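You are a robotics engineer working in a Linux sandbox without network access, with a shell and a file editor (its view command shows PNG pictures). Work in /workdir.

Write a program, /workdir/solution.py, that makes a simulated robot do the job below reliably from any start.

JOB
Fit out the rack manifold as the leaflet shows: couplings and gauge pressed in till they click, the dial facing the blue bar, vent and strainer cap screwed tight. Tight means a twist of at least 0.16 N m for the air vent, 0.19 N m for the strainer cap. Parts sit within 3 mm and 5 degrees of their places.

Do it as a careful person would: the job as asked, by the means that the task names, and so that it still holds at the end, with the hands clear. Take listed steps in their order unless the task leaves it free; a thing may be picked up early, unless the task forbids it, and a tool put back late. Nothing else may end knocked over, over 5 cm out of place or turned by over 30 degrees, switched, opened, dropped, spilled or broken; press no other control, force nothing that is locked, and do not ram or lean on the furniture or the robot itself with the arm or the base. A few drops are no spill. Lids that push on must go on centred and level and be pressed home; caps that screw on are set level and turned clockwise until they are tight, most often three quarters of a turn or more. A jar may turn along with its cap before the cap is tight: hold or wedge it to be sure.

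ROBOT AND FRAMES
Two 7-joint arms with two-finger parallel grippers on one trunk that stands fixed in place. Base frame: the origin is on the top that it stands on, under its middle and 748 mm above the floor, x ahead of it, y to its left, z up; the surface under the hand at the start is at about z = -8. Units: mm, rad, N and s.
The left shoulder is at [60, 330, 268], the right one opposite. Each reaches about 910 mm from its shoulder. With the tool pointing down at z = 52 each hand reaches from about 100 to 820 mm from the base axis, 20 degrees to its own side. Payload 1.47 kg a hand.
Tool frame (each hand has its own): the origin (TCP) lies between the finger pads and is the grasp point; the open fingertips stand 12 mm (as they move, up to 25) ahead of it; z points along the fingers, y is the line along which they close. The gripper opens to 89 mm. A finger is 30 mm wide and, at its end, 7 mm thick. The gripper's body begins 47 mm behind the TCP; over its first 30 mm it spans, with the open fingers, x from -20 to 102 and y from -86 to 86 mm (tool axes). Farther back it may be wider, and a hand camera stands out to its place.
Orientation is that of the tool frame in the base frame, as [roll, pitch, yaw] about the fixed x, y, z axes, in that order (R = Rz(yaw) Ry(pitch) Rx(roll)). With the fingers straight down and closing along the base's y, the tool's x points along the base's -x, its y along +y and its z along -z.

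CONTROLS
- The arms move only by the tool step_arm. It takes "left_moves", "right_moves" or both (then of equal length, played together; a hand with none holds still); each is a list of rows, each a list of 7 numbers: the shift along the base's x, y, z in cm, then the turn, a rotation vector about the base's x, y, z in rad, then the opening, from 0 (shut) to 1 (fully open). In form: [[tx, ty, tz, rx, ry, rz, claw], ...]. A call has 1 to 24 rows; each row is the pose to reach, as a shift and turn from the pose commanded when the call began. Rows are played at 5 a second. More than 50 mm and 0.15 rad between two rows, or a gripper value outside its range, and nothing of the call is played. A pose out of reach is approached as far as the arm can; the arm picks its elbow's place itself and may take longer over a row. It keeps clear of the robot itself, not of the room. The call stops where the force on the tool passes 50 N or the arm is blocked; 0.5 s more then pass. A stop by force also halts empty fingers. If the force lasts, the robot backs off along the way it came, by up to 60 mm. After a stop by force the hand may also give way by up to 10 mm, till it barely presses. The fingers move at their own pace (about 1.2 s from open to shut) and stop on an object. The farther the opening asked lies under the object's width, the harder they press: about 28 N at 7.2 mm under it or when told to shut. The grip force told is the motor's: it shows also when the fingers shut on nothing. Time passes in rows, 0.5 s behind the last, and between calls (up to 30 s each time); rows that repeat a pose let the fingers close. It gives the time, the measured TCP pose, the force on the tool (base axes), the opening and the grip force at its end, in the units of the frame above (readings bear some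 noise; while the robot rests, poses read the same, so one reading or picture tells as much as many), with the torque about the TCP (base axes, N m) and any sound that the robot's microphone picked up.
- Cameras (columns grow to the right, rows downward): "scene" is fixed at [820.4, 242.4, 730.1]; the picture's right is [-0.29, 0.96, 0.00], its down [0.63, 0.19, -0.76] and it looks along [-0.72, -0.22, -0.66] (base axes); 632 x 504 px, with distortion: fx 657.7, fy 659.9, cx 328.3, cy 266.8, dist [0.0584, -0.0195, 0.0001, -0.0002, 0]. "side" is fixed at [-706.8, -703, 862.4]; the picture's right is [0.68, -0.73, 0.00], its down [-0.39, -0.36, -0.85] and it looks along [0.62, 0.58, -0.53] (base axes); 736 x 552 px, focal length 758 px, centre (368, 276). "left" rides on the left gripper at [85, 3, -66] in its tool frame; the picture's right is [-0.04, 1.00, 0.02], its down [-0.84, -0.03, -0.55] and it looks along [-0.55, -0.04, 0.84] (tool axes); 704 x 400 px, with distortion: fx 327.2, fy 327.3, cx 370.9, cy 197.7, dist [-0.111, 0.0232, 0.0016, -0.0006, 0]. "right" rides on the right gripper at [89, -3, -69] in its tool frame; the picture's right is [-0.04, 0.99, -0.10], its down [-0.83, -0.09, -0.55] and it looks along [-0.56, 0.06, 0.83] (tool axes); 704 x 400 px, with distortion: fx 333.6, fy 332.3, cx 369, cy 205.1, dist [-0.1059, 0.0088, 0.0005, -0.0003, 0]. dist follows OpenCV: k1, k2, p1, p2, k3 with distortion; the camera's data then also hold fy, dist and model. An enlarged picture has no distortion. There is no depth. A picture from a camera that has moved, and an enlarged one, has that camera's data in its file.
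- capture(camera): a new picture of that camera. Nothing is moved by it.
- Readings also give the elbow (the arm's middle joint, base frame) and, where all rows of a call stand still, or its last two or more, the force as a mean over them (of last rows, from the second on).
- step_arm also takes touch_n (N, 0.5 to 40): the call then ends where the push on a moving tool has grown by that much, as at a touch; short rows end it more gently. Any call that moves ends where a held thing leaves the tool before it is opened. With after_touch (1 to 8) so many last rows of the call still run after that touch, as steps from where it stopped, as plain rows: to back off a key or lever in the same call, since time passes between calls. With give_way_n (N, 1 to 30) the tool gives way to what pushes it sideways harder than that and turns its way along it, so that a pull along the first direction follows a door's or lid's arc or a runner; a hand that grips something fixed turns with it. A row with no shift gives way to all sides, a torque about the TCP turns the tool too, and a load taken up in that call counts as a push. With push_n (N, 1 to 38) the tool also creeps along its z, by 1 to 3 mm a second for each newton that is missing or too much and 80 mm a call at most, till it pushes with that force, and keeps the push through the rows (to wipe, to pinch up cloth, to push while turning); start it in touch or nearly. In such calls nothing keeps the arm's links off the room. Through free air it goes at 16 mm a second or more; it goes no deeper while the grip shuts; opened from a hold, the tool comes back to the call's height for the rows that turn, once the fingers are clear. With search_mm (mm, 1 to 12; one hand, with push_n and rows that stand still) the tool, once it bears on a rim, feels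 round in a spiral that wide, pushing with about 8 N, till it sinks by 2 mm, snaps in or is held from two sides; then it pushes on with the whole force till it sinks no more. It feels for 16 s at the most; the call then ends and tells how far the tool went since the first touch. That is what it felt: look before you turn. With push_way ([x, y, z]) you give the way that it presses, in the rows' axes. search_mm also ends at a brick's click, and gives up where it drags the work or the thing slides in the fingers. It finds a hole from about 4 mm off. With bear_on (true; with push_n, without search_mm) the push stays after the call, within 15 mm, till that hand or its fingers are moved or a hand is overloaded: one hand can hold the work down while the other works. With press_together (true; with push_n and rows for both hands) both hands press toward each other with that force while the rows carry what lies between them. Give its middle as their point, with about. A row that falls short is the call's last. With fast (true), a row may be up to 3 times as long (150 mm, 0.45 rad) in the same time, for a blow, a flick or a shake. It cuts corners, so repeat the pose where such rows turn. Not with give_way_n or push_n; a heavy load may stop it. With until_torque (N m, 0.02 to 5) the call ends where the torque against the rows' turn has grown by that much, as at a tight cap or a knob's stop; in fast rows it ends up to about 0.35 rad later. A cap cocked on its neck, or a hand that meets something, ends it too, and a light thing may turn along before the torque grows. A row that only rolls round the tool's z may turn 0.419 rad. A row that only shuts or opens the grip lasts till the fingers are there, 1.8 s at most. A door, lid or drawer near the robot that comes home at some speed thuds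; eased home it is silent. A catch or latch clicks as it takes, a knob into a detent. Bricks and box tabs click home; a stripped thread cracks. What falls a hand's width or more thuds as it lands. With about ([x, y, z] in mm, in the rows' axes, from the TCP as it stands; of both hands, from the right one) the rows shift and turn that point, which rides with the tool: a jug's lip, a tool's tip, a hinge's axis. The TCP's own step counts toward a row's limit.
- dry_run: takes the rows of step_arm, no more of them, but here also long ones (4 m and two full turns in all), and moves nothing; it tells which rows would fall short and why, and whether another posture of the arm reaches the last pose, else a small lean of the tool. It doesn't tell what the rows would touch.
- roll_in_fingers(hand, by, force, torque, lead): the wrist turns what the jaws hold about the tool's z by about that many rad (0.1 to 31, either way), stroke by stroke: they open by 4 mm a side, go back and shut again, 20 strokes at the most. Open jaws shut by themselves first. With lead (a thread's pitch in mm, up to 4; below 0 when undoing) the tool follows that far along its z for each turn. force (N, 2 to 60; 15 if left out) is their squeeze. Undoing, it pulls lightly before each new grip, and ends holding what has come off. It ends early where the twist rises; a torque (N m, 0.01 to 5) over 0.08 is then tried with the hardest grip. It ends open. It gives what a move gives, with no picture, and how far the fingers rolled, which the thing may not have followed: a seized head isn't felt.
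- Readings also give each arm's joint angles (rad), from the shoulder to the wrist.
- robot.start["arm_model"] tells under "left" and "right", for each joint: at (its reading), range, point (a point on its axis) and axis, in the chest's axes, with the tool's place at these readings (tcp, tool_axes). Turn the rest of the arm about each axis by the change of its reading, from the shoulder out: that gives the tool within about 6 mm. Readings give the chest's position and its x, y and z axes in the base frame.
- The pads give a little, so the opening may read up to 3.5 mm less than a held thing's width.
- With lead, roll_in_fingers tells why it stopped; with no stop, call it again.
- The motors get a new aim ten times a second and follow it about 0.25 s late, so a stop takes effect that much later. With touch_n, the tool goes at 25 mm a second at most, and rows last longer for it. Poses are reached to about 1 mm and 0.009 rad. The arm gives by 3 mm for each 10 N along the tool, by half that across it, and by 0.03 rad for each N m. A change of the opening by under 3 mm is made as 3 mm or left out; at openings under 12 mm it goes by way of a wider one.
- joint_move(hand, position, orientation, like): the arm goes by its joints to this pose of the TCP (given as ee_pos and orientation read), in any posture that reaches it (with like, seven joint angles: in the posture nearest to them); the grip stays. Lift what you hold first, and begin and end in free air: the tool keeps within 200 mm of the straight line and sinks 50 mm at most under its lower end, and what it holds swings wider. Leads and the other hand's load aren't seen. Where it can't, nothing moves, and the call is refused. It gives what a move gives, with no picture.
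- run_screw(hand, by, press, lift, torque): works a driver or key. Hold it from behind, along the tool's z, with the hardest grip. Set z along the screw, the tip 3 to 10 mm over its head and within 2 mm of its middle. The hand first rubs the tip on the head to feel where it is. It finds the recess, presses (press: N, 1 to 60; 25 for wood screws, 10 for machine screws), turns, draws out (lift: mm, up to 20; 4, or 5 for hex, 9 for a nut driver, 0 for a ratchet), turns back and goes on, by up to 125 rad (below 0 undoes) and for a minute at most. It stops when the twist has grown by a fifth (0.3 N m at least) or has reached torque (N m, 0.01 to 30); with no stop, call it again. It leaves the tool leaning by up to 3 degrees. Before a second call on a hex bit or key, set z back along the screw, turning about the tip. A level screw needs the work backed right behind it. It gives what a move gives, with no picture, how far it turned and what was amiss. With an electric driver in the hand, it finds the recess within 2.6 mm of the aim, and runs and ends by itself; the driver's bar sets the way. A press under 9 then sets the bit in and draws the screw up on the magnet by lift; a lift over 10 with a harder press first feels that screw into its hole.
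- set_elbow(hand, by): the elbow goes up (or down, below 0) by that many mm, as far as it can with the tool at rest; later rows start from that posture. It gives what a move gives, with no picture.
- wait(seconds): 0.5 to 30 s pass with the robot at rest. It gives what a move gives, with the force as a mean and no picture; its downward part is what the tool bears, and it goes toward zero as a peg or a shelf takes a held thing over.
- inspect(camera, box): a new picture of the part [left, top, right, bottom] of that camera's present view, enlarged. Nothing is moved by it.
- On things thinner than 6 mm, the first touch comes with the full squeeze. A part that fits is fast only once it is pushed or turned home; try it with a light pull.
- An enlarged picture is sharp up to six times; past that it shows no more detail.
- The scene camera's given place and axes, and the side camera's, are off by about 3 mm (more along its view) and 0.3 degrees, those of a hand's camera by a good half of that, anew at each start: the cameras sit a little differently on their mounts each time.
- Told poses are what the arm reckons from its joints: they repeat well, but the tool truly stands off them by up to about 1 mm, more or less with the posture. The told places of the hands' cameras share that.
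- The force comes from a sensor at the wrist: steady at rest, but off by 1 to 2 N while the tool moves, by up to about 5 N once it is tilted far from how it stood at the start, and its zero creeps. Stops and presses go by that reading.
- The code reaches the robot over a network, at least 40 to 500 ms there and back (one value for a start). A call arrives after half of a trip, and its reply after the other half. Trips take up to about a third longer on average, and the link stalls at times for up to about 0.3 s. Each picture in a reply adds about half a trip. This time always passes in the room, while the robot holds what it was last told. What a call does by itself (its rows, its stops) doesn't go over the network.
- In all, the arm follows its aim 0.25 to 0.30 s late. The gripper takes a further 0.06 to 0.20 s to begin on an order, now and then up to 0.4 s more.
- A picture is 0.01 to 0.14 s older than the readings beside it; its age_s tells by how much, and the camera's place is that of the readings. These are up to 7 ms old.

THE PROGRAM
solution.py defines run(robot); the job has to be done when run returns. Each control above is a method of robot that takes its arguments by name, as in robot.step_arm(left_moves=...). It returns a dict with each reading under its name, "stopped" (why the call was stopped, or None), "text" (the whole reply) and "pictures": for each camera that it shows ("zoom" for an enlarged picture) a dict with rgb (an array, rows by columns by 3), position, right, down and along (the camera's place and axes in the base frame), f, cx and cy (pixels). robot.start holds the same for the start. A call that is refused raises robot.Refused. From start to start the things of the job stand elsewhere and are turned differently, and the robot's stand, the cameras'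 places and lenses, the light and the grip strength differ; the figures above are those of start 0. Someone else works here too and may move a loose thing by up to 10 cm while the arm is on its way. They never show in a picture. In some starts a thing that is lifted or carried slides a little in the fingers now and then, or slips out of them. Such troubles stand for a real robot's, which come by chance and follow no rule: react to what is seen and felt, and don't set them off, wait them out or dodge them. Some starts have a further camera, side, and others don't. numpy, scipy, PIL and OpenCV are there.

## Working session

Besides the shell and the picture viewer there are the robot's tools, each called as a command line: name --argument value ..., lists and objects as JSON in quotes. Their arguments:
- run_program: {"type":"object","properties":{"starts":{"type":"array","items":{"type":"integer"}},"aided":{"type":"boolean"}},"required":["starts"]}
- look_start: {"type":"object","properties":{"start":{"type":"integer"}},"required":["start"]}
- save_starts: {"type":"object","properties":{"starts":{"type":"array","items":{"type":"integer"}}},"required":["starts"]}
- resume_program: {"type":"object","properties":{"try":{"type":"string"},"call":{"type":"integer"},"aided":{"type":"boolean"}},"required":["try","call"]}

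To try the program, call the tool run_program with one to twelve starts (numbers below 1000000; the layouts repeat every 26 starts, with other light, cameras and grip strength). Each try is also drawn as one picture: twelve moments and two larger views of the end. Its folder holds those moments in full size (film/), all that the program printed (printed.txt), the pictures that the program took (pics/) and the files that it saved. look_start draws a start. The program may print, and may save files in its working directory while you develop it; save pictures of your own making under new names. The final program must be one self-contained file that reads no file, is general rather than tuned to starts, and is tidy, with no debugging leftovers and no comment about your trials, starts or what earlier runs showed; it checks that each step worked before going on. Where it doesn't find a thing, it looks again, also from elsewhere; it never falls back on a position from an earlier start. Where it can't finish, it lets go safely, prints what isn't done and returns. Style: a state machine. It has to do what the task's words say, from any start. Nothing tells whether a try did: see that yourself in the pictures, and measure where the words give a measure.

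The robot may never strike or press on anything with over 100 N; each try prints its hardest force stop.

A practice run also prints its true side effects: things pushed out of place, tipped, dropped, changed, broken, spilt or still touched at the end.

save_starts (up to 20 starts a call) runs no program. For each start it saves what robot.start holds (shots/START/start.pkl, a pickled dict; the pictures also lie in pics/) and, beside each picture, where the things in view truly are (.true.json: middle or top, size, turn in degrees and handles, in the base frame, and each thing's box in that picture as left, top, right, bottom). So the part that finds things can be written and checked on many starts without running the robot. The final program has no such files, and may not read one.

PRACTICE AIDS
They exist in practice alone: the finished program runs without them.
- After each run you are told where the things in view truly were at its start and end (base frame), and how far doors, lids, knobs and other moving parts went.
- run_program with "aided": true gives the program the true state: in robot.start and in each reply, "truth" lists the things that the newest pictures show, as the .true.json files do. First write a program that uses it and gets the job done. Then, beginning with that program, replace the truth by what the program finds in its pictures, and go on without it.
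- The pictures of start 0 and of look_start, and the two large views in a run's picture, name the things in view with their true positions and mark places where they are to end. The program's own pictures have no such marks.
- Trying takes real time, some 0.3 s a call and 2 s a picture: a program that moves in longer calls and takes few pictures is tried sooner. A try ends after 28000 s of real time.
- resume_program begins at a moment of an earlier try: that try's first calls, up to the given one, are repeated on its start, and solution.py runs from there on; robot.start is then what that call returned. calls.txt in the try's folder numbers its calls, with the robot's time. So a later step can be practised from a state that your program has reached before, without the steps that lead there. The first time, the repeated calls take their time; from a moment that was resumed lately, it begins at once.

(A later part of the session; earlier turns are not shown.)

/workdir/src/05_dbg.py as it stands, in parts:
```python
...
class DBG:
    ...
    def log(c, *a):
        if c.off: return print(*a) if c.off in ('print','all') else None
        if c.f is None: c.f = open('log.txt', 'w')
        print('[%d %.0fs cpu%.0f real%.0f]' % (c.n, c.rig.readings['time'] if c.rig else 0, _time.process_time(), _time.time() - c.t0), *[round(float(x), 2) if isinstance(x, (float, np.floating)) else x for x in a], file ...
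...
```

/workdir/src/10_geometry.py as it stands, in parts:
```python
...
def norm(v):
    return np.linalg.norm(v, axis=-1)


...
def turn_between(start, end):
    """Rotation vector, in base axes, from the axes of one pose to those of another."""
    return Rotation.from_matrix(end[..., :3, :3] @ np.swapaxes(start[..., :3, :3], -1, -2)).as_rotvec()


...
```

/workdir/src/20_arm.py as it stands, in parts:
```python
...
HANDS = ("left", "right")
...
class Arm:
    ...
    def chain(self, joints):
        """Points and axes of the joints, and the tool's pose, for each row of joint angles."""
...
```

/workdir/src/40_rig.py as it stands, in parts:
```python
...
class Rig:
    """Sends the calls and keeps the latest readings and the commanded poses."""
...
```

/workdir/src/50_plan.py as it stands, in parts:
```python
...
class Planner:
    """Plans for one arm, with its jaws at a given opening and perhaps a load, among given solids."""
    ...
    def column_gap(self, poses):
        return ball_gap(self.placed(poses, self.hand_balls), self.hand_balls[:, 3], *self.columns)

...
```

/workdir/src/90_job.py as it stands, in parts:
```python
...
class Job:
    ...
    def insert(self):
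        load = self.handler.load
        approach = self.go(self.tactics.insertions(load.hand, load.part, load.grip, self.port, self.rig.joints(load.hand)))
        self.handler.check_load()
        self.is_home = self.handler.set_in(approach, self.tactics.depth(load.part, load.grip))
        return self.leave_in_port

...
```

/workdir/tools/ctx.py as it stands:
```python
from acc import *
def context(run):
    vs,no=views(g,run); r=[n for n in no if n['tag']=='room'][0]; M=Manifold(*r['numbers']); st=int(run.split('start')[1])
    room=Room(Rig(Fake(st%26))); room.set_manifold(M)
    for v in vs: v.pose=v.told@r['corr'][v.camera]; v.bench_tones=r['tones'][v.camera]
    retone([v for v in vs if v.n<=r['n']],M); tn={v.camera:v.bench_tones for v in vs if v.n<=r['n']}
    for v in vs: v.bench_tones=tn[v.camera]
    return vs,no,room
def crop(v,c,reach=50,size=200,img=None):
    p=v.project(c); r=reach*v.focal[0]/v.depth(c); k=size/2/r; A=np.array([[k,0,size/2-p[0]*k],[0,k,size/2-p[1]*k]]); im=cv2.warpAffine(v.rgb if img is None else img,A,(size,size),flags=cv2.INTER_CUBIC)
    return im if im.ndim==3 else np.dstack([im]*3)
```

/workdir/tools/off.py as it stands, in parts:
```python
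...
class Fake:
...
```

```bash
cd /workdir && sed -n 60,167p src/20_arm.py; cat tools/selfc3.py | head -50; head -30 tools/acc.py
```

```text
        self.at = np.array(model["at"])
        self.low, self.high = np.array(model["range"]).T
        self.points = carry(chest, model["point"])
        self.axes = unit(model["axis"]) @ chest[:3, :3].T
        tool_axes = Rotation.from_matrix(np.array(model["tool_axes"]).T).as_matrix()
        self.tool = chest @ pose_of(tool_axes, model["tcp"])
        self.cross = np.array([np.cross(axis, np.eye(3)).T for axis in self.axes])
        self.shoulder = self.points[0]
        self.sense = np.sign(self.axes[0, 2])

    def chain(self, joints):
        """Points and axes of the joints, and the tool's pose, for each row of joint angles."""
        count = len(joints)
        sine, versine = np.sin(joints - self.at), 1 - np.cos(joints - self.at)
        axes = np.broadcast_to(np.eye(3), (count, 3, 3))
        place, last = np.broadcast_to(self.points[0], (count, 3)), self.points[0]
        points, directions = np.empty((count, 7, 3)), np.empty((count, 7, 3))
        for k, cross in enumerate(self.cross):
            place, last = place + axes @ (self.points[k] - last), self.points[k]
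            points[:, k], directions[:, k] = place, axes @ self.axes[k]
            axes = axes @ (np.eye(3) + sine[:, k, None, None] * cross + versine[:, k, None, None] * (cross @ cross))
        tool = np.tile(np.eye(4), (count, 1, 1))
        tool[:, :3, :3], tool[:, :3, 3] = axes @ self.tool[:3, :3], place + axes @ (self.tool[:3, 3] - last)
        return points, directions, tool

    def link_balls(self, points, directions):
        """Centres and radii of balls that cover the links from the shoulder to the flange."""
        shoulder, upper, elbow, wrist, flange = (points[:, k] for k in (0, 2, 3, 4, 6))
        at_shoulder, at_elbow, forearm, at_wrist, tool = (self.sense * directions[:, k] for k in (1, 3, 4, 5, 6))
        rise = unit(upper - shoulder)
        balls = [(shoulder + aside * at_shoulder + along * rise, radius) for aside, along, radius in (
            (0, 0, 62), (68, 0, 62), (72, 52, 52), (68, 105, 56), (0, 105, 54), (0, 160, 50), (0, 220, 52))]
        balls += [(elbow + 8 * at_elbow, 56), (elbow - 58 * at_elbow, 56)]
        balls += [(wrist - aside * at_elbow - back * forearm, radius) for aside, back, radius in (
            (58, 270, 56), (0, 255, 50), (0, 200, 47), (0, 150, 47))]
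        balls += [(wrist - aside * at_wrist - back * forearm, radius) for aside, back, radius in (
            (42, 105, 44), (58, 55, 40), (50, 0, 48), (-5, 0, 48))]
        balls += [(flange - 100 * tool, 48), (flange - 55 * tool, 43)]
        return np.stack([centre for centre, _ in balls], 1), np.array([radius for _, radius in balls], float)

    def solve(self, poses, joints, rounds=8):
        """Joint angles that reach the poses by least movement from `joints`, and which of them do."""
        joints = np.array(joints, float)
        open_rows = np.arange(len(joints))
        for count in range(rounds + 1):
            points, directions, tool = self.chain(joints[open_rows])
            goal = poses[open_rows]
            error = np.hstack([(goal[:, :3, 3] - tool[:, :3, 3]) / 300, turn_between(tool, goal)])
            busy = norm(error) > 1.5e-3
            open_rows = open_rows[busy]
            if count == rounds or not len(open_rows):
                break
            sweep = np.cross(directions[busy], tool[busy, None, :3, 3] - points[busy]) / 300
            effect = np.concatenate([sweep, directions[busy]], 2)
            gram = np.swapaxes(effect, 1, 2) @ effect + 2e-3 * np.eye(6)
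            step = (effect @ np.linalg.solve(gram, error[busy, :, None]))[..., 0]
            joints[open_rows] += step / np.maximum(np.abs(step).max(1, keepdims=True) / 0.5, 1)
        reached = np.ones(len(joints), bool)
        reached[open_rows] = False
        return joints, reached

    def postures(self, poses, near):
        """Postures of several kinds that reach the poses, one of them like `near`: (index of the pose, joint angles)."""
        offset = poses[:, :3, 3] - 240 * poses[:, :3, 2] - self.shoulder
        kinds = [(0, 0, 0)] + [(swing, roll, 1.2) for swing in (0, -0.9, 0.9) for roll in (0, -1.7, 1.7)]
        kinds += [(side * swing, side * roll, bend) for side in (-1, 1)
                  for swing, roll, bend in ((1.7, -1.2, 1.2), (0.9, 2.6, -0.7), (1.5, 2.0, -0.9), (0.5, 0, -0.5))]
        index = np.repeat(np.flatnonzero(norm(offset) < 720), len(kinds))
        if not len(index):
            return index, np.empty((0, 7))
        swing, roll, bend = np.tile(kinds, (len(index) // len(kinds), 1)).T
        span = norm(offset[index])
        seeds = np.zeros((len(index), 7))
        seeds[:, 0] = self.sense * np.arctan2(offset[index, 1], offset[index, 0]) + swing
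        seeds[:, 1] = np.interp(span, [150, 400, 650], [-1.0, 0.1, 1.0])
        seeds[:, 2], seeds[:, 4], seeds[:, 5] = -0.8 * swing, roll, bend
        seeds[:, 3] = np.interp(span, [150, 400, 650], [2.7, 1.9, 0.8])
        seeds[::len(kinds), :6] = near[:6]
        tool = self.chain(seeds)[2]
        wanted = poses[index, :3, 0]
        seeds[:, 6] = self.sense * np.arctan2((wanted * tool[:, :3, 1]).sum(1), (wanted * tool[:, :3, 0]).sum(1))
        joints, reached = self.solve(poses[index], seeds, 20)
        middle = (self.low + self.high) / 2
        joints = middle + wrap(joints - middle)
        good = reached & (self.room(joints) > JOINT_MARGIN)
        return index[good], joints[good]

    def room(self, joints):
        """How far the joint that is nearest to a limit stays from it."""
        return np.minimum(joints - self.low, self.high - joints).min(-1)

    def strain(self, joints):
        """A cost for postures that are near a limit, near a singular pose or much twisted."""
        near_limit = np.maximum(0.55 - np.minimum(joints - self.low, self.high - joints), 0).sum(-1)
        singular = np.maximum(0.45 - np.abs(joints[..., 5]), 0) + np.maximum(0.9 - joints[..., 3], 0)
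        return 3 * near_limit + 3 * singular + 0.25 * joints[..., 2] ** 2 + 0.06 * joints[..., 4] ** 2

    def compliance(self, joints):
        """The shift (mm) and turn (rad) of the tool for each N and N m that acts on it."""
        points, directions, tool = (item[0] for item in self.chain(joints[None]))
        effect = np.hstack([np.cross(directions, tool[:3, 3] - points) / 1000, directions]).T
        give = effect / JOINT_STIFFNESS @ effect.T
        give[:3] *= 1000
        give[:3, :3] += 0.13 * (np.eye(3) + np.outer(tool[:3, 2], tool[:3, 2]))
        give[3:, 3:] += 0.03 * np.eye(3)
        return give


from selfc2 import *
B=[];keep=[]
for h,base,w,T in D:
    if not base[0]: continue
    b=np.vstack([palm_balls(mounts[h]),finger_balls(w)]); c=carry(T,b[:,:3])-[*base,0]
    if (norm(c[:,:2])-b[:,3]-50).min()>40: continue
    B.append(np.c_[c,b[:,3]])
B=np.array(B); r=norm(B[...,:2])
# radial profile: nearest approach of the hand surface for each height
for z in range(0,300,15):
    dz=B[...,2]-z; rr=np.where(np.abs(dz)<B[...,3]+3,r-np.sqrt(np.maximum(B[...,3]**2-dz**2,0)),999).min(1); print(z,np.sort(rr)[:14].round().astype(int))
def f(p):
    P=p.reshape(-1,2); return np.min([(np.hypot(r,B[...,2]-z)-R-B[...,3]).min(1) for z,R in P],0)
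for p0 in ([60,80,180,70],[60,80,130,70,200,70,260,70]):
    s=least_squares(f,np.array(p0,float),loss='soft_l1',f_scale=2); print(s.x.round(),np.percentile(s.fun,[0,10,25,50,75,90,100]).round(1))
"""fit accuracy from true poses in all views"""
import sys; sys.path.insert(0,'/workdir/tools')
from rooms import *
KN={v:[k for k in KINDS if k.name==n][0] for n,v in NAME.items()}
def true_parts(t,scale,bench):
    K=KN[t['name']]; c=np.array([*t['centre'][:2],bench]); y=np.radians(t['yaw'])
    if t['tilt']<45: return resting(K,scale,'standing',c,y-np.pi/2,0)
    return resting(K,scale,'lying',c,y+np.pi+(np.pi/2 if K.head else 0),K.length/2)
def overlay(v,cov,p,txt=''):
    P=Patch(v,cov,p.centre,52,.6); im=cv2.remap(v.rgb,P.pixels.astype(np.float32),None,1); im=(255*(im/255.)**.7).astype(np.uint8); d,dr=P.draw(p)
    im[(P.cover<np.minimum(d,1e5))&(np.indices(d.shape).sum(0)%6==0)]=(255,0,255)
    for m in dr.values(): im[m^ndimage.binary_erosion(m)]=(255,255,0)
    cv2.putText(im,txt,(2,11),0,.38,(255,255,255),1); return im
if __name__=='__main__':
    E={}; bad=[]
    for st in range(130,145):
        vs,no=views(g,'0*_start%d'%st); r=[n for n in no if n['tag']=='room'][0]; M=Manifold(*r['numbers']); T=truths(vs)
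        for v in vs: v.pose=v.told@r['corr'][v.camera]; v.bench_tones=r['tones'][v.camera]
        M,corr=adjust(M,vs,{}); room=Room(Rig(Fake(st%26))); room.set_manifold(M); retone(vs,M)
        for v in vs:
            if v.camera not in HANDS or v.eye[2]>340: continue
            cov=room.cover(v)
            for t in T:
                if t['name'] not in KN or (sys.argv[1:] and not any(a in t['name'] for a in sys.argv[1:])): continue
                p=true_parts(t,M.scale,room.bench)
                if not v.shows(p.centre,30): continue
                iv=patch_for(v,cov,p,1.2).judge(p)[0]
                if iv<.9: continue
                f=confirm_part(v,cov,p.placed(slide_on_bench(p,np.array([2,-2,.1*(p.rest=='lying')]))),room.fixtures()); el=np.degrees(np.arcsin(unit(v.eye-p.centre)[2]))
                if el<45: continue
```

```bash
cd /workdir && cat > tools/jm.py <<'EOF'
import sys; sys.path.insert(0,'/workdir/tools')
from ctx import *
import re
rows=[]; REF=[]
for d in sorted(sum([glob.glob('/workdir/runs/%s*'%a) for a in (sys.argv[1:] or ['04'])],[])):
    T={int(l.split()[0]):float(l.split()[1]) for l in open(d+'/calls.txt')}; Q={}; last=None; st=int(d.split('start')[1])
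    for l in open(d+'/log.txt'):
        m=re.match(r'\[(\d+) .*?\] refused \[(.*?)\]',l)
        if m: pend=(int(m[1]),np.array(m[2].split(),float)); last='ref'; continue
        m=re.match(r'\[(\d+) .*?\]   \. (\S+) (\S) .* w (\S+) \S+ q \[(.*?)\](.*)',l)
        if not m: last=None; continue
        n,c,h,q=int(m[1]),m[2],m[3],np.array(m[5].split(),float)
        if last=='ref': REF.append((st,n,h,Q[h],pend[1],float(m[4]),Q.get('lr'[h=='l'])))
        if c=='joint' and h in Q and 'stopped' not in m[6]: rows.append((st,n,h,Q[h],q,float(m[4]),T[n]-T[n-1],last==(n-1,'joint',h)))
        Q[h]=q; last=(n,c,h)
if __name__=='__main__':
  R=[r for r in rows if r[7]]; print(len(rows),len(R),len(REF)); rig=Rig(Fake(2)); A={h[0]:rig.arms[h] for h in HANDS}
  X=[]
  for r in R:
    P=A[r[2]].chain(np.linspace(r[3],r[4],21))[2]; L=norm(np.diff(P[:,:3,3],axis=0)); X.append([1,np.abs(r[4]-r[3]).max(),L.sum()/1000,L.max()*20/1000,norm(turn_between(P[:-1],P[1:])).sum()])
  X=np.array(X); t=np.array([r[6] for r in R])
  f=lambda p:p[0]+np.maximum(np.maximum(p[1]*X[:,1],p[2]*X[:,2]),p[3])-t
  s=least_squares(f,[1,1,3,.5],loss='soft_l1',f_scale=.1); e=-s.fun; print(s.x,np.percentile(e,[0,1,10,50,90,97,99,100]))
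  for k in np.argsort(-e)[:22]: r=R[k]; print(r[0],r[1],r[2],r[3],r[4],round(r[6],1),round(e[k],1),X[k,1:].round(2))
EOF
python3 tools/jm.py
```

```text
4466 2295 46
[1.07 1.05 2.59 0.1 ] [-1.28 -0.87 -0.46 -0.01  0.62  0.78  0.85  1.01]
229 339 r [-1.62 -0.11 -0.23  1.68 -0.09  1.38  0.16] [-2.69 -0.26 -0.08  1.4  -0.02  1.9   0.02] 3.2 1.0 [1.07 0.42 0.47 0.8 ]
229 127 r [-1.82 -0.26 -0.06  1.67 -0.01  1.67  0.45] [-2.7  -0.25 -0.08  1.4  -0.02  1.9   0.02] 3.0 1.0 [0.88 0.36 0.37 0.48]
225 388 r [-1.32 -0.18 -0.04  1.9   0.02  1.76  0.03] [-2.69 -0.25 -0.08  1.4  -0.02  1.9   0.03] 3.5 1.0 [1.37 0.56 0.57 1.48]
239 446 r [-1.44 -0.3   0.77  2.04 -0.75 -1.11  1.25] [-1.72 -0.67  1.16  2.48 -2.44 -1.09  0.57] 3.8 1.0 [1.69 0.67 0.68 2.4 ]
231 111 l [ 0.18  0.04 -0.03  1.87 -0.03  1.22  0.72] [-0.75 -0.05  0.13  1.71 -0.03  1.45  0.49] 3.0 0.9 [0.93 0.38 0.39 0.55]
230 25 l [ 0.83  0.76  0.55  1.28 -0.35  1.38 -0.37] [ 0.37  0.75  1.15  1.52 -0.66  1.39 -2.56] 4.3 0.9 [2.19 0.06 0.1  2.4 ]
239 608 l [-1.   -0.52  0.02  1.99  0.23  1.76 -1.06] [ 0.15 -0.8   0.08  2.59  0.47  1.61 -2.12] 3.2 0.9 [1.15 0.42 0.45 2.14]
229 566 r [ 0.04 -0.25 -0.01  1.66  0.02  1.64  0.13] [-0.92 -0.25  0.01  1.58  0.02  1.72  0.09] 3.0 0.9 [0.96 0.37 0.38 0.9 ]
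229 430 l [ 0.93  0.39  0.41  1.58 -0.34  1.32  2.21] [ 0.95  0.52  0.37  1.74 -0.42  1.05  2.3 ] 2.3 0.9 [0.27 0.12 0.12 0.01]
239 499 r [-0.27 -0.16  0.02  2.44 -0.42  1.26 -0.44] [-0.32 -0.39 -0.04  2.6  -0.25  1.16 -2.46] 4.1 0.9 [2.02 0.03 0.04 1.86]
225 65 l [ 1.07  0.13  0.47  2.18 -0.08  0.85 -1.56] [ 0.26  0.85  0.72  1.38 -0.37  1.41 -2.53] 3.0 0.9 [0.97 0.4  0.49 0.56]
231 434 r [-1.22 -0.5   0.01  2.11  0.01  1.49  0.18] [-2.68 -0.26 -0.09  1.4  -0.02  1.9   0.02] 3.5 0.9 [1.46 0.59 0.59 1.41]
229 130 l [ 0.11  0.13  0.56  1.95  0.23  1.28 -2.22] [ 0.14  0.32  0.54  2.1   0.16  0.96 -2.22] 2.3 0.9 [0.32 0.12 0.12 0.02]
241 233 l [-0.44 -0.04  0.15  1.7  -0.56  1.77 -0.44] [-2.1  -0.25 -0.07  1.4  -0.02  1.9   0.02] 3.7 0.9 [1.66 0.63 0.69 2.37]
229 567 r [-0.92 -0.25  0.01  1.58  0.02  1.72  0.09] [-1.78 -0.25 -0.05  1.49 -0.01  1.81  0.06] 2.9 0.9 [0.86 0.36 0.37 0.9 ]
218 26 l [ 0.64  0.44  0.52  1.71 -0.25  1.19 -0.28] [ 0.04  0.45  1.18  1.86 -0.43  1.26 -2.52] 4.3 0.9 [2.24 0.06 0.07 2.37]
239 641 r [-0.87 -0.48 -0.03  1.82  0.22  1.69 -0.68] [-1.78 -0.37 -0.05  1.61  0.09  1.79 -0.32] 2.9 0.9 [0.91 0.35 0.36 1.31]
239 578 r [-0.87 -0.48 -0.03  1.82  0.22  1.69 -0.69] [-1.78 -0.37 -0.05  1.61  0.1   1.79 -0.33] 2.9 0.9 [0.91 0.35 0.36 1.3 ]
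225 18 l [-0.98 -0.3   0.02  1.63  0.23  1.92 -1.03] [ 0.22 -0.34  0.04  1.86  0.48  1.94 -2.06] 3.2 0.9 [1.2  0.46 0.48 2.26]
239 587 r [-1.31 -0.27 -0.07  1.92 -0.17  1.64  1.24] [-0.01 -0.29  0.    2.45 -0.31  1.38  2.45] 3.3 0.9 [1.3  0.45 0.5  0.56]
239 579 r [-1.78 -0.37 -0.05  1.61  0.1   1.79 -0.33] [-2.7  -0.25 -0.08  1.4  -0.02  1.9   0.02] 2.9 0.9 [0.92 0.37 0.37 1.34]
241 38 r [-0.98 -0.37  0.07  2.   -0.04  1.47  0.57] [ 0.71 -0.48  0.23  2.59 -0.05  1.03  1.1 ] 3.7 0.9 [1.69 0.67 0.71 1.32]
```

```bash
cd /workdir && python3 - <<'EOF'
import sys; sys.argv=['x']; sys.path.insert(0,'/workdir/tools')
from jm import *
R=[r for r in rows if r[7]]; rig=Rig(Fake(2)); A={h[0]:rig.arms[h] for h in HANDS}
X=[]
for r in R:
    P=A[r[2]].chain(np.linspace(r[3],r[4],21))[2]; L=norm(np.diff(P[:,:3,3],axis=0)); X.append([1,np.abs(r[4]-r[3]).max(),L.sum()/1000,L.max()*20/1000,norm(turn_between(P[:-1],P[1:])).sum()])
X=np.array(X); t=np.array([r[6] for r in R]); S=np.array([r[0] for r in R])
def f(p):
    e=np.maximum(np.maximum(p[0]*X[:,1],p[1]*X[:,2]),p[2])-t
    for s in set(S): e[S==s]-=np.median(e[S==s])
    return e
s=least_squares(f,[1,3,.5],loss='soft_l1',f_scale=.1); e=-s.fun; print(s.x,np.percentile(e,[0,1,10,50,90,97,99,100]))
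for k in np.argsort(-e)[:6]: r=R[k]; print(r[0],r[1],r[2],r[3],r[4],round(r[6],1),round(e[k],1),X[k,1:].round(2))
print('REFUSALS')
for st,n,h,a,b,w,o in REF:
    hand=[x for x in HANDS if x[0]==h][0]; rig=Rig(Fake(st%26)); pl=Planner(rig,hand,[],w,other_parked=True); q=np.linspace(a,b,21); P=pl.arm.chain(q)[2]; p=P[:,:3,3]
    print(st,n,h,a,b,'col %.0f'%pl.column_gap(P).min(),pl.column_gap(P).argmin(),'dip %.0f bow %.0f'%(p[[0,-1],2].min()-p[:,2].min(),norm(p-np.linspace(p[0],p[-1],21)).max()))
EOF
```

```text
[ 1.08  2.67 -0.08] [-1.22 -0.79 -0.42  0.    0.66  0.77  0.83  0.96]
230 25 l [ 0.83  0.76  0.55  1.28 -0.35  1.38 -0.37] [ 0.37  0.75  1.15  1.52 -0.66  1.39 -2.56] 4.3 1.0 [2.19 0.06 0.1  2.4 ]
187 54 l [ 0.06  0.33  0.63  1.97 -0.25  0.92 -0.76] [ 0.09  0.42  0.58  2.   -0.32  0.81 -0.71] 1.8 0.9 [0.11 0.05 0.05 0.01]
239 446 r [-1.44 -0.3   0.77  2.04 -0.75 -1.11  1.25] [-1.72 -0.67  1.16  2.48 -2.44 -1.09  0.57] 3.8 0.9 [1.69 0.67 0.68 2.4 ]
219 501 l [-1.12 -0.02 -0.2   1.34 -0.03  1.76  0.23] [-2.11 -0.25 -0.06  1.4  -0.02  1.9   0.02] 2.9 0.9 [0.99 0.36 0.4  0.64]
187 16 r [-1.27 -0.64  0.16  1.87  0.03  1.61  0.25] [-2.69 -0.25 -0.08  1.4  -0.02  1.9   0.02] 3.2 0.9 [1.42 0.59 0.61 1.44]
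229 127 r [-1.82 -0.26 -0.06  1.67 -0.01  1.67  0.45] [-2.7  -0.25 -0.08  1.4  -0.02  1.9   0.02] 3.0 0.9 [0.88 0.36 0.37 0.48]
REFUSALS
218 108 l [ 1.61  0.46 -0.77  2.26 -1.5  -0.71  0.63] [ 1.74 -0.16 -0.47  2.56 -1.42  0.63 -0.21] col 84 9 dip 0 bow 30
218 458 r [-1.42 -0.13 -0.03  2.99 -1.26 -0.46  0.49] [-0.91 -0.1  -0.01  2.73 -0.36  0.56  0.46] col 128 0 dip 0 bow 49
220 60 l [ 0.95  0.2  -0.    2.51 -1.61 -0.52  1.13] [ 1.12 -0.39 -0.12  2.82 -1.54  0.15 -0.46] col 128 0 dip 0 bow 10
187 69 l [ 1.14  0.26  0.22  2.15 -0.2   1.34 -0.14] [ 1.15  0.42  0.21  1.9  -1.28  1.08  2.16] col 103 20 dip 0 bow 31
220 71 l [ 0.89  0.21  0.06  2.51 -1.6  -0.5   1.1 ] [ 1.04 -0.05  0.07  2.5  -1.33  0.44 -0.54] col 109 8 dip 3 bow 28
221 156 r [1.16 0.96 0.17 1.07 0.14 0.88 2.24] [ 1.23  0.62 -0.07  2.16  0.52 -0.88 -0.15] col 63 0 dip 6 bow 80
221 195 l [-0.77  0.1   0.46  2.74 -0.02 -0.33  0.32] [ 0.41  0.23  0.08  1.96 -0.52  1.12 -0.8 ] col 244 0 dip 9 bow 62
222 446 r [-2.69 -0.26 -0.08  1.4  -0.03  1.9   0.02] [-1.2  -0.54 -0.57  2.05  1.16  0.4   0.13] col 412 0 dip 0 bow 93
222 667 l [-2.12 -0.25 -0.06  1.4  -0.02  1.9   0.02] [-0.47 -0.25 -0.03  1.57 -0.01  1.73  0.16] col 399 20 dip 0 bow 128
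223 247 l [ 0.65  0.04 -0.25  2.77 -0.74 -0.33  0.4 ] [ 1.2  -0.06  0.07  2.3  -0.85  1.08 -0.98] col 191 20 dip 6 bow 46
224 319 l [ 0.97  0.48  0.02  2.2  -1.86 -0.8   0.66] [ 0.79  0.54  0.51  1.81 -0.47  0.29  1.15] col 25 6 dip 0 bow 78
225 244 l [ 0.3   0.04  0.45  2.44  0.07  0.13 -0.41] [ 0.21  0.39  0.65  2.55 -0.61 -0.64  0.19] col 190 20 dip 13 bow 35
226 303 r [-1.96 -0.19  0.07  1.57 -0.59  1.2   0.4 ] [-1.33 -0.13  0.3   1.74 -1.12  0.49  0.75] col 517 0 dip 0 bow 91
226 317 r [ 0.32  0.42  0.55  2.01 -2.1  -0.7   0.85] [ 0.76  0.68  0.57  1.58 -1.4   0.77 -1.53] col 82 10 dip 0 bow 71
230 522 r [-1.27  0.32  0.98  2.23  2.76 -0.76  0.04] [-1.61  0.45  0.95  2.33  1.69  0.39 -1.04] col 132 0 dip 20 bow 64
231 256 l [ 0.9   0.32 -0.02  2.56 -1.03 -0.63  0.32] [ 1.16  0.11  0.06  2.27 -0.79  0.53 -0.96] col 81 13 dip 6 bow 31
232 313 l [ 0.72  0.15  0.13  2.92  0.05 -0.72 -0.04] [0.39 0.13 0.5  2.03 0.61 0.82 1.04] col 181 0 dip 4 bow 75
234 203 r [ 1.89  0.29 -0.3   2.23  0.55  0.34  2.38] [ 0.98 -0.03 -0.06  2.94 -0.24 -0.71  0.6 ] col 4 0 dip 0 bow 72
234 519 r [ 1.66 -0.68 -1.18  2.81  2.42 -1.03  2.13] [ 0.27 -0.77 -0.78  3.04  0.59  0.82  2.63] col 18 0 dip 23 bow 147
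234 522 r [ 1.3  -1.67 -1.26  2.69  2.19 -0.94  1.04] [ 0.61 -0.66 -1.73  2.97  0.74  1.01  1.48] col 29 20 dip 6 bow 140
234 528 r [ 0.91 -0.8  -1.4   2.86  2.46  0.2   0.31] [ 0.88  0.14 -1.01  2.42  0.55  0.58  0.22] col 94 0 dip 0 bow 66
235 442 r [ 0.32  0.43 -0.2   2.37 -1.6  -0.82  0.5 ] [ 0.8  -0.21  0.15  2.44 -0.51  1.43 -0.32] col 183 20 dip 7 bow 136
235 612 r [-0.65  0.22 -0.37  2.51 -1.59 -0.54  0.8 ] [-0.68  0.19 -0.17  2.35 -0.72  0.6   0.46] col 228 0 dip 0 bow 60
236 400 r [-1.13  0.3   0.32  2.04 -0.34  1.11 -0.48] [-1.74  0.67  1.15  2.15  0.12  1.72 -2.42] col 155 20 dip 34 bow 65
236 461 r [-1.02  0.57  0.47  1.67 -0.39  1.3  -0.21] [-1.15  0.74  0.94  1.81  0.09  1.93 -2.45] col 205 20 dip 11 bow 46
237 218 l [ 0.26  0.2   0.47  2.61 -0.07 -0.25 -0.12] [0.71 0.18 0.25 2.24 1.38 0.81 0.94] col 143 20 dip 22 bow 89
237 384 l [ 0.77  0.65  0.04  1.06  0.26  1.29 -1.54] [ 1.23  1.13  0.4   0.5  -0.36  1.54 -0.65] col 49 20 dip 0 bow 27
238 431 l [ 0.47  0.33  0.72  2.24 -1.43 -0.27  0.69] [ 0.5   0.39  0.93  2.07 -0.59  0.48  1.19] col 10 2 dip 0 bow 38
239 157 r [ 0.02 -0.    0.15  2.61 -2.48 -0.69  0.32] [-0.3  -0.08  0.58  2.5  -1.34  0.12  0.4 ] col 108 0 dip 0 bow 54
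240 114 l [ 0.6   1.02  0.01  1.06 -0.67  0.62  0.72] [ 1.07  0.72 -0.29  1.49 -0.94  1.   -1.19] col 356 20 dip 0 bow 22
240 249 l [ 0.26  0.02  0.16  2.42 -0.53  0.13 -0.94] [ 0.22  0.63  0.04  2.13 -1.12 -1.01  0.35] col 328 0 dip 0 bow 44
240 334 l [ 0.49  0.55  0.28  2.11  1.35 -0.66 -0.77] [ 0.32  0.22  0.21  2.15  1.42  0.04 -0.11] col 339 0 dip 0 bow 13
240 335 l [ 0.35  0.22  0.18  2.14  1.47  0.05 -0.16] [ 0.48  0.27 -0.09  2.07  1.26  0.59  1.31] col 370 0 dip 0 bow 9
241 461 l [ 1.16  1.09  0.05  0.91 -0.07  0.64  0.04] [ 1.41  0.66 -0.17  1.25 -0.25  1.59  2.38] col 94 13 dip 0 bow 32
242 151 l [ 0.8   0.14 -0.4   2.66 -0.87 -0.35  0.55] [ 1.17  0.17  0.    2.19 -0.97  0.67 -0.75] col 124 20 dip 5 bow 29
242 312 l [ 0.6   0.51  0.65  2.42 -0.55 -0.36 -0.15] [ 1.09 -0.18  0.24  2.58 -1.23  0.62 -1.17] col 14 0 dip 19 bow 66
242 363 l [ 0.52 -0.12  0.53  2.37 -2.8  -0.53  1.4 ] [ 1.04 -0.02  0.21  2.34 -1.98  0.16  0.18] col 85 20 dip 0 bow 32
242 647 r [-0.48  0.23 -0.6   2.56 -1.64 -0.66  0.7 ] [-0.41  0.18 -0.27  2.36 -0.63  0.53  0.53] col 206 0 dip 0 bow 64
243 154 r [ 0.75  0.02 -0.43  2.54  2.41 -0.61 -1.75] [ 0.12 -0.49 -0.8   2.94  1.23  0.75 -1.25] col 128 20 dip 4 bow 82
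243 202 l [ 0.21  0.43  0.76  2.55 -1.44 -0.42  0.31] [ 0.46  0.08  0.84  2.35 -0.92  0.37 -1.05] col 77 13 dip 4 bow 32
243 239 l [ 0.83 -0.3   0.34  2.53 -0.22  0.48  0.22] [ 0.6   0.27  0.39  2.51 -0.7  -0.59  0.21] col 123 20 dip 0 bow 31
243 409 r [-1.61  0.45  1.12  2.54  2.16 -1.15 -0.12] [-1.37  0.06  0.66  2.58  1.47 -0.01 -0.  ] col 110 0 dip 22 bow 44
243 411 r [-2.05  0.34  1.38  2.49  1.71 -0.28 -0.37] [-0.95 -0.14 -0.01  2.53  0.44  1.62  0.36] col 101 20 dip 10 bow 124
244 143 l [-0.7   0.39  0.24  2.47 -2.58 -0.97  0.32] [ 0.03  0.05  0.72  2.36 -1.47  0.2  -0.9 ] col 76 0 dip 14 bow 86
244 182 l [ 1.45  0.4  -0.6   2.27 -1.53 -0.63  0.62] [ 1.56 -0.1  -0.4   2.52 -1.55  0.38 -0.35] col 95 8 dip 0 bow 18
244 534 l [ 1.14  1.14 -0.05  0.76 -0.12  0.64  0.29] [0.89 1.02 0.06 0.95 0.37 1.08 0.98] col 218 0 dip 0 bow 24
```

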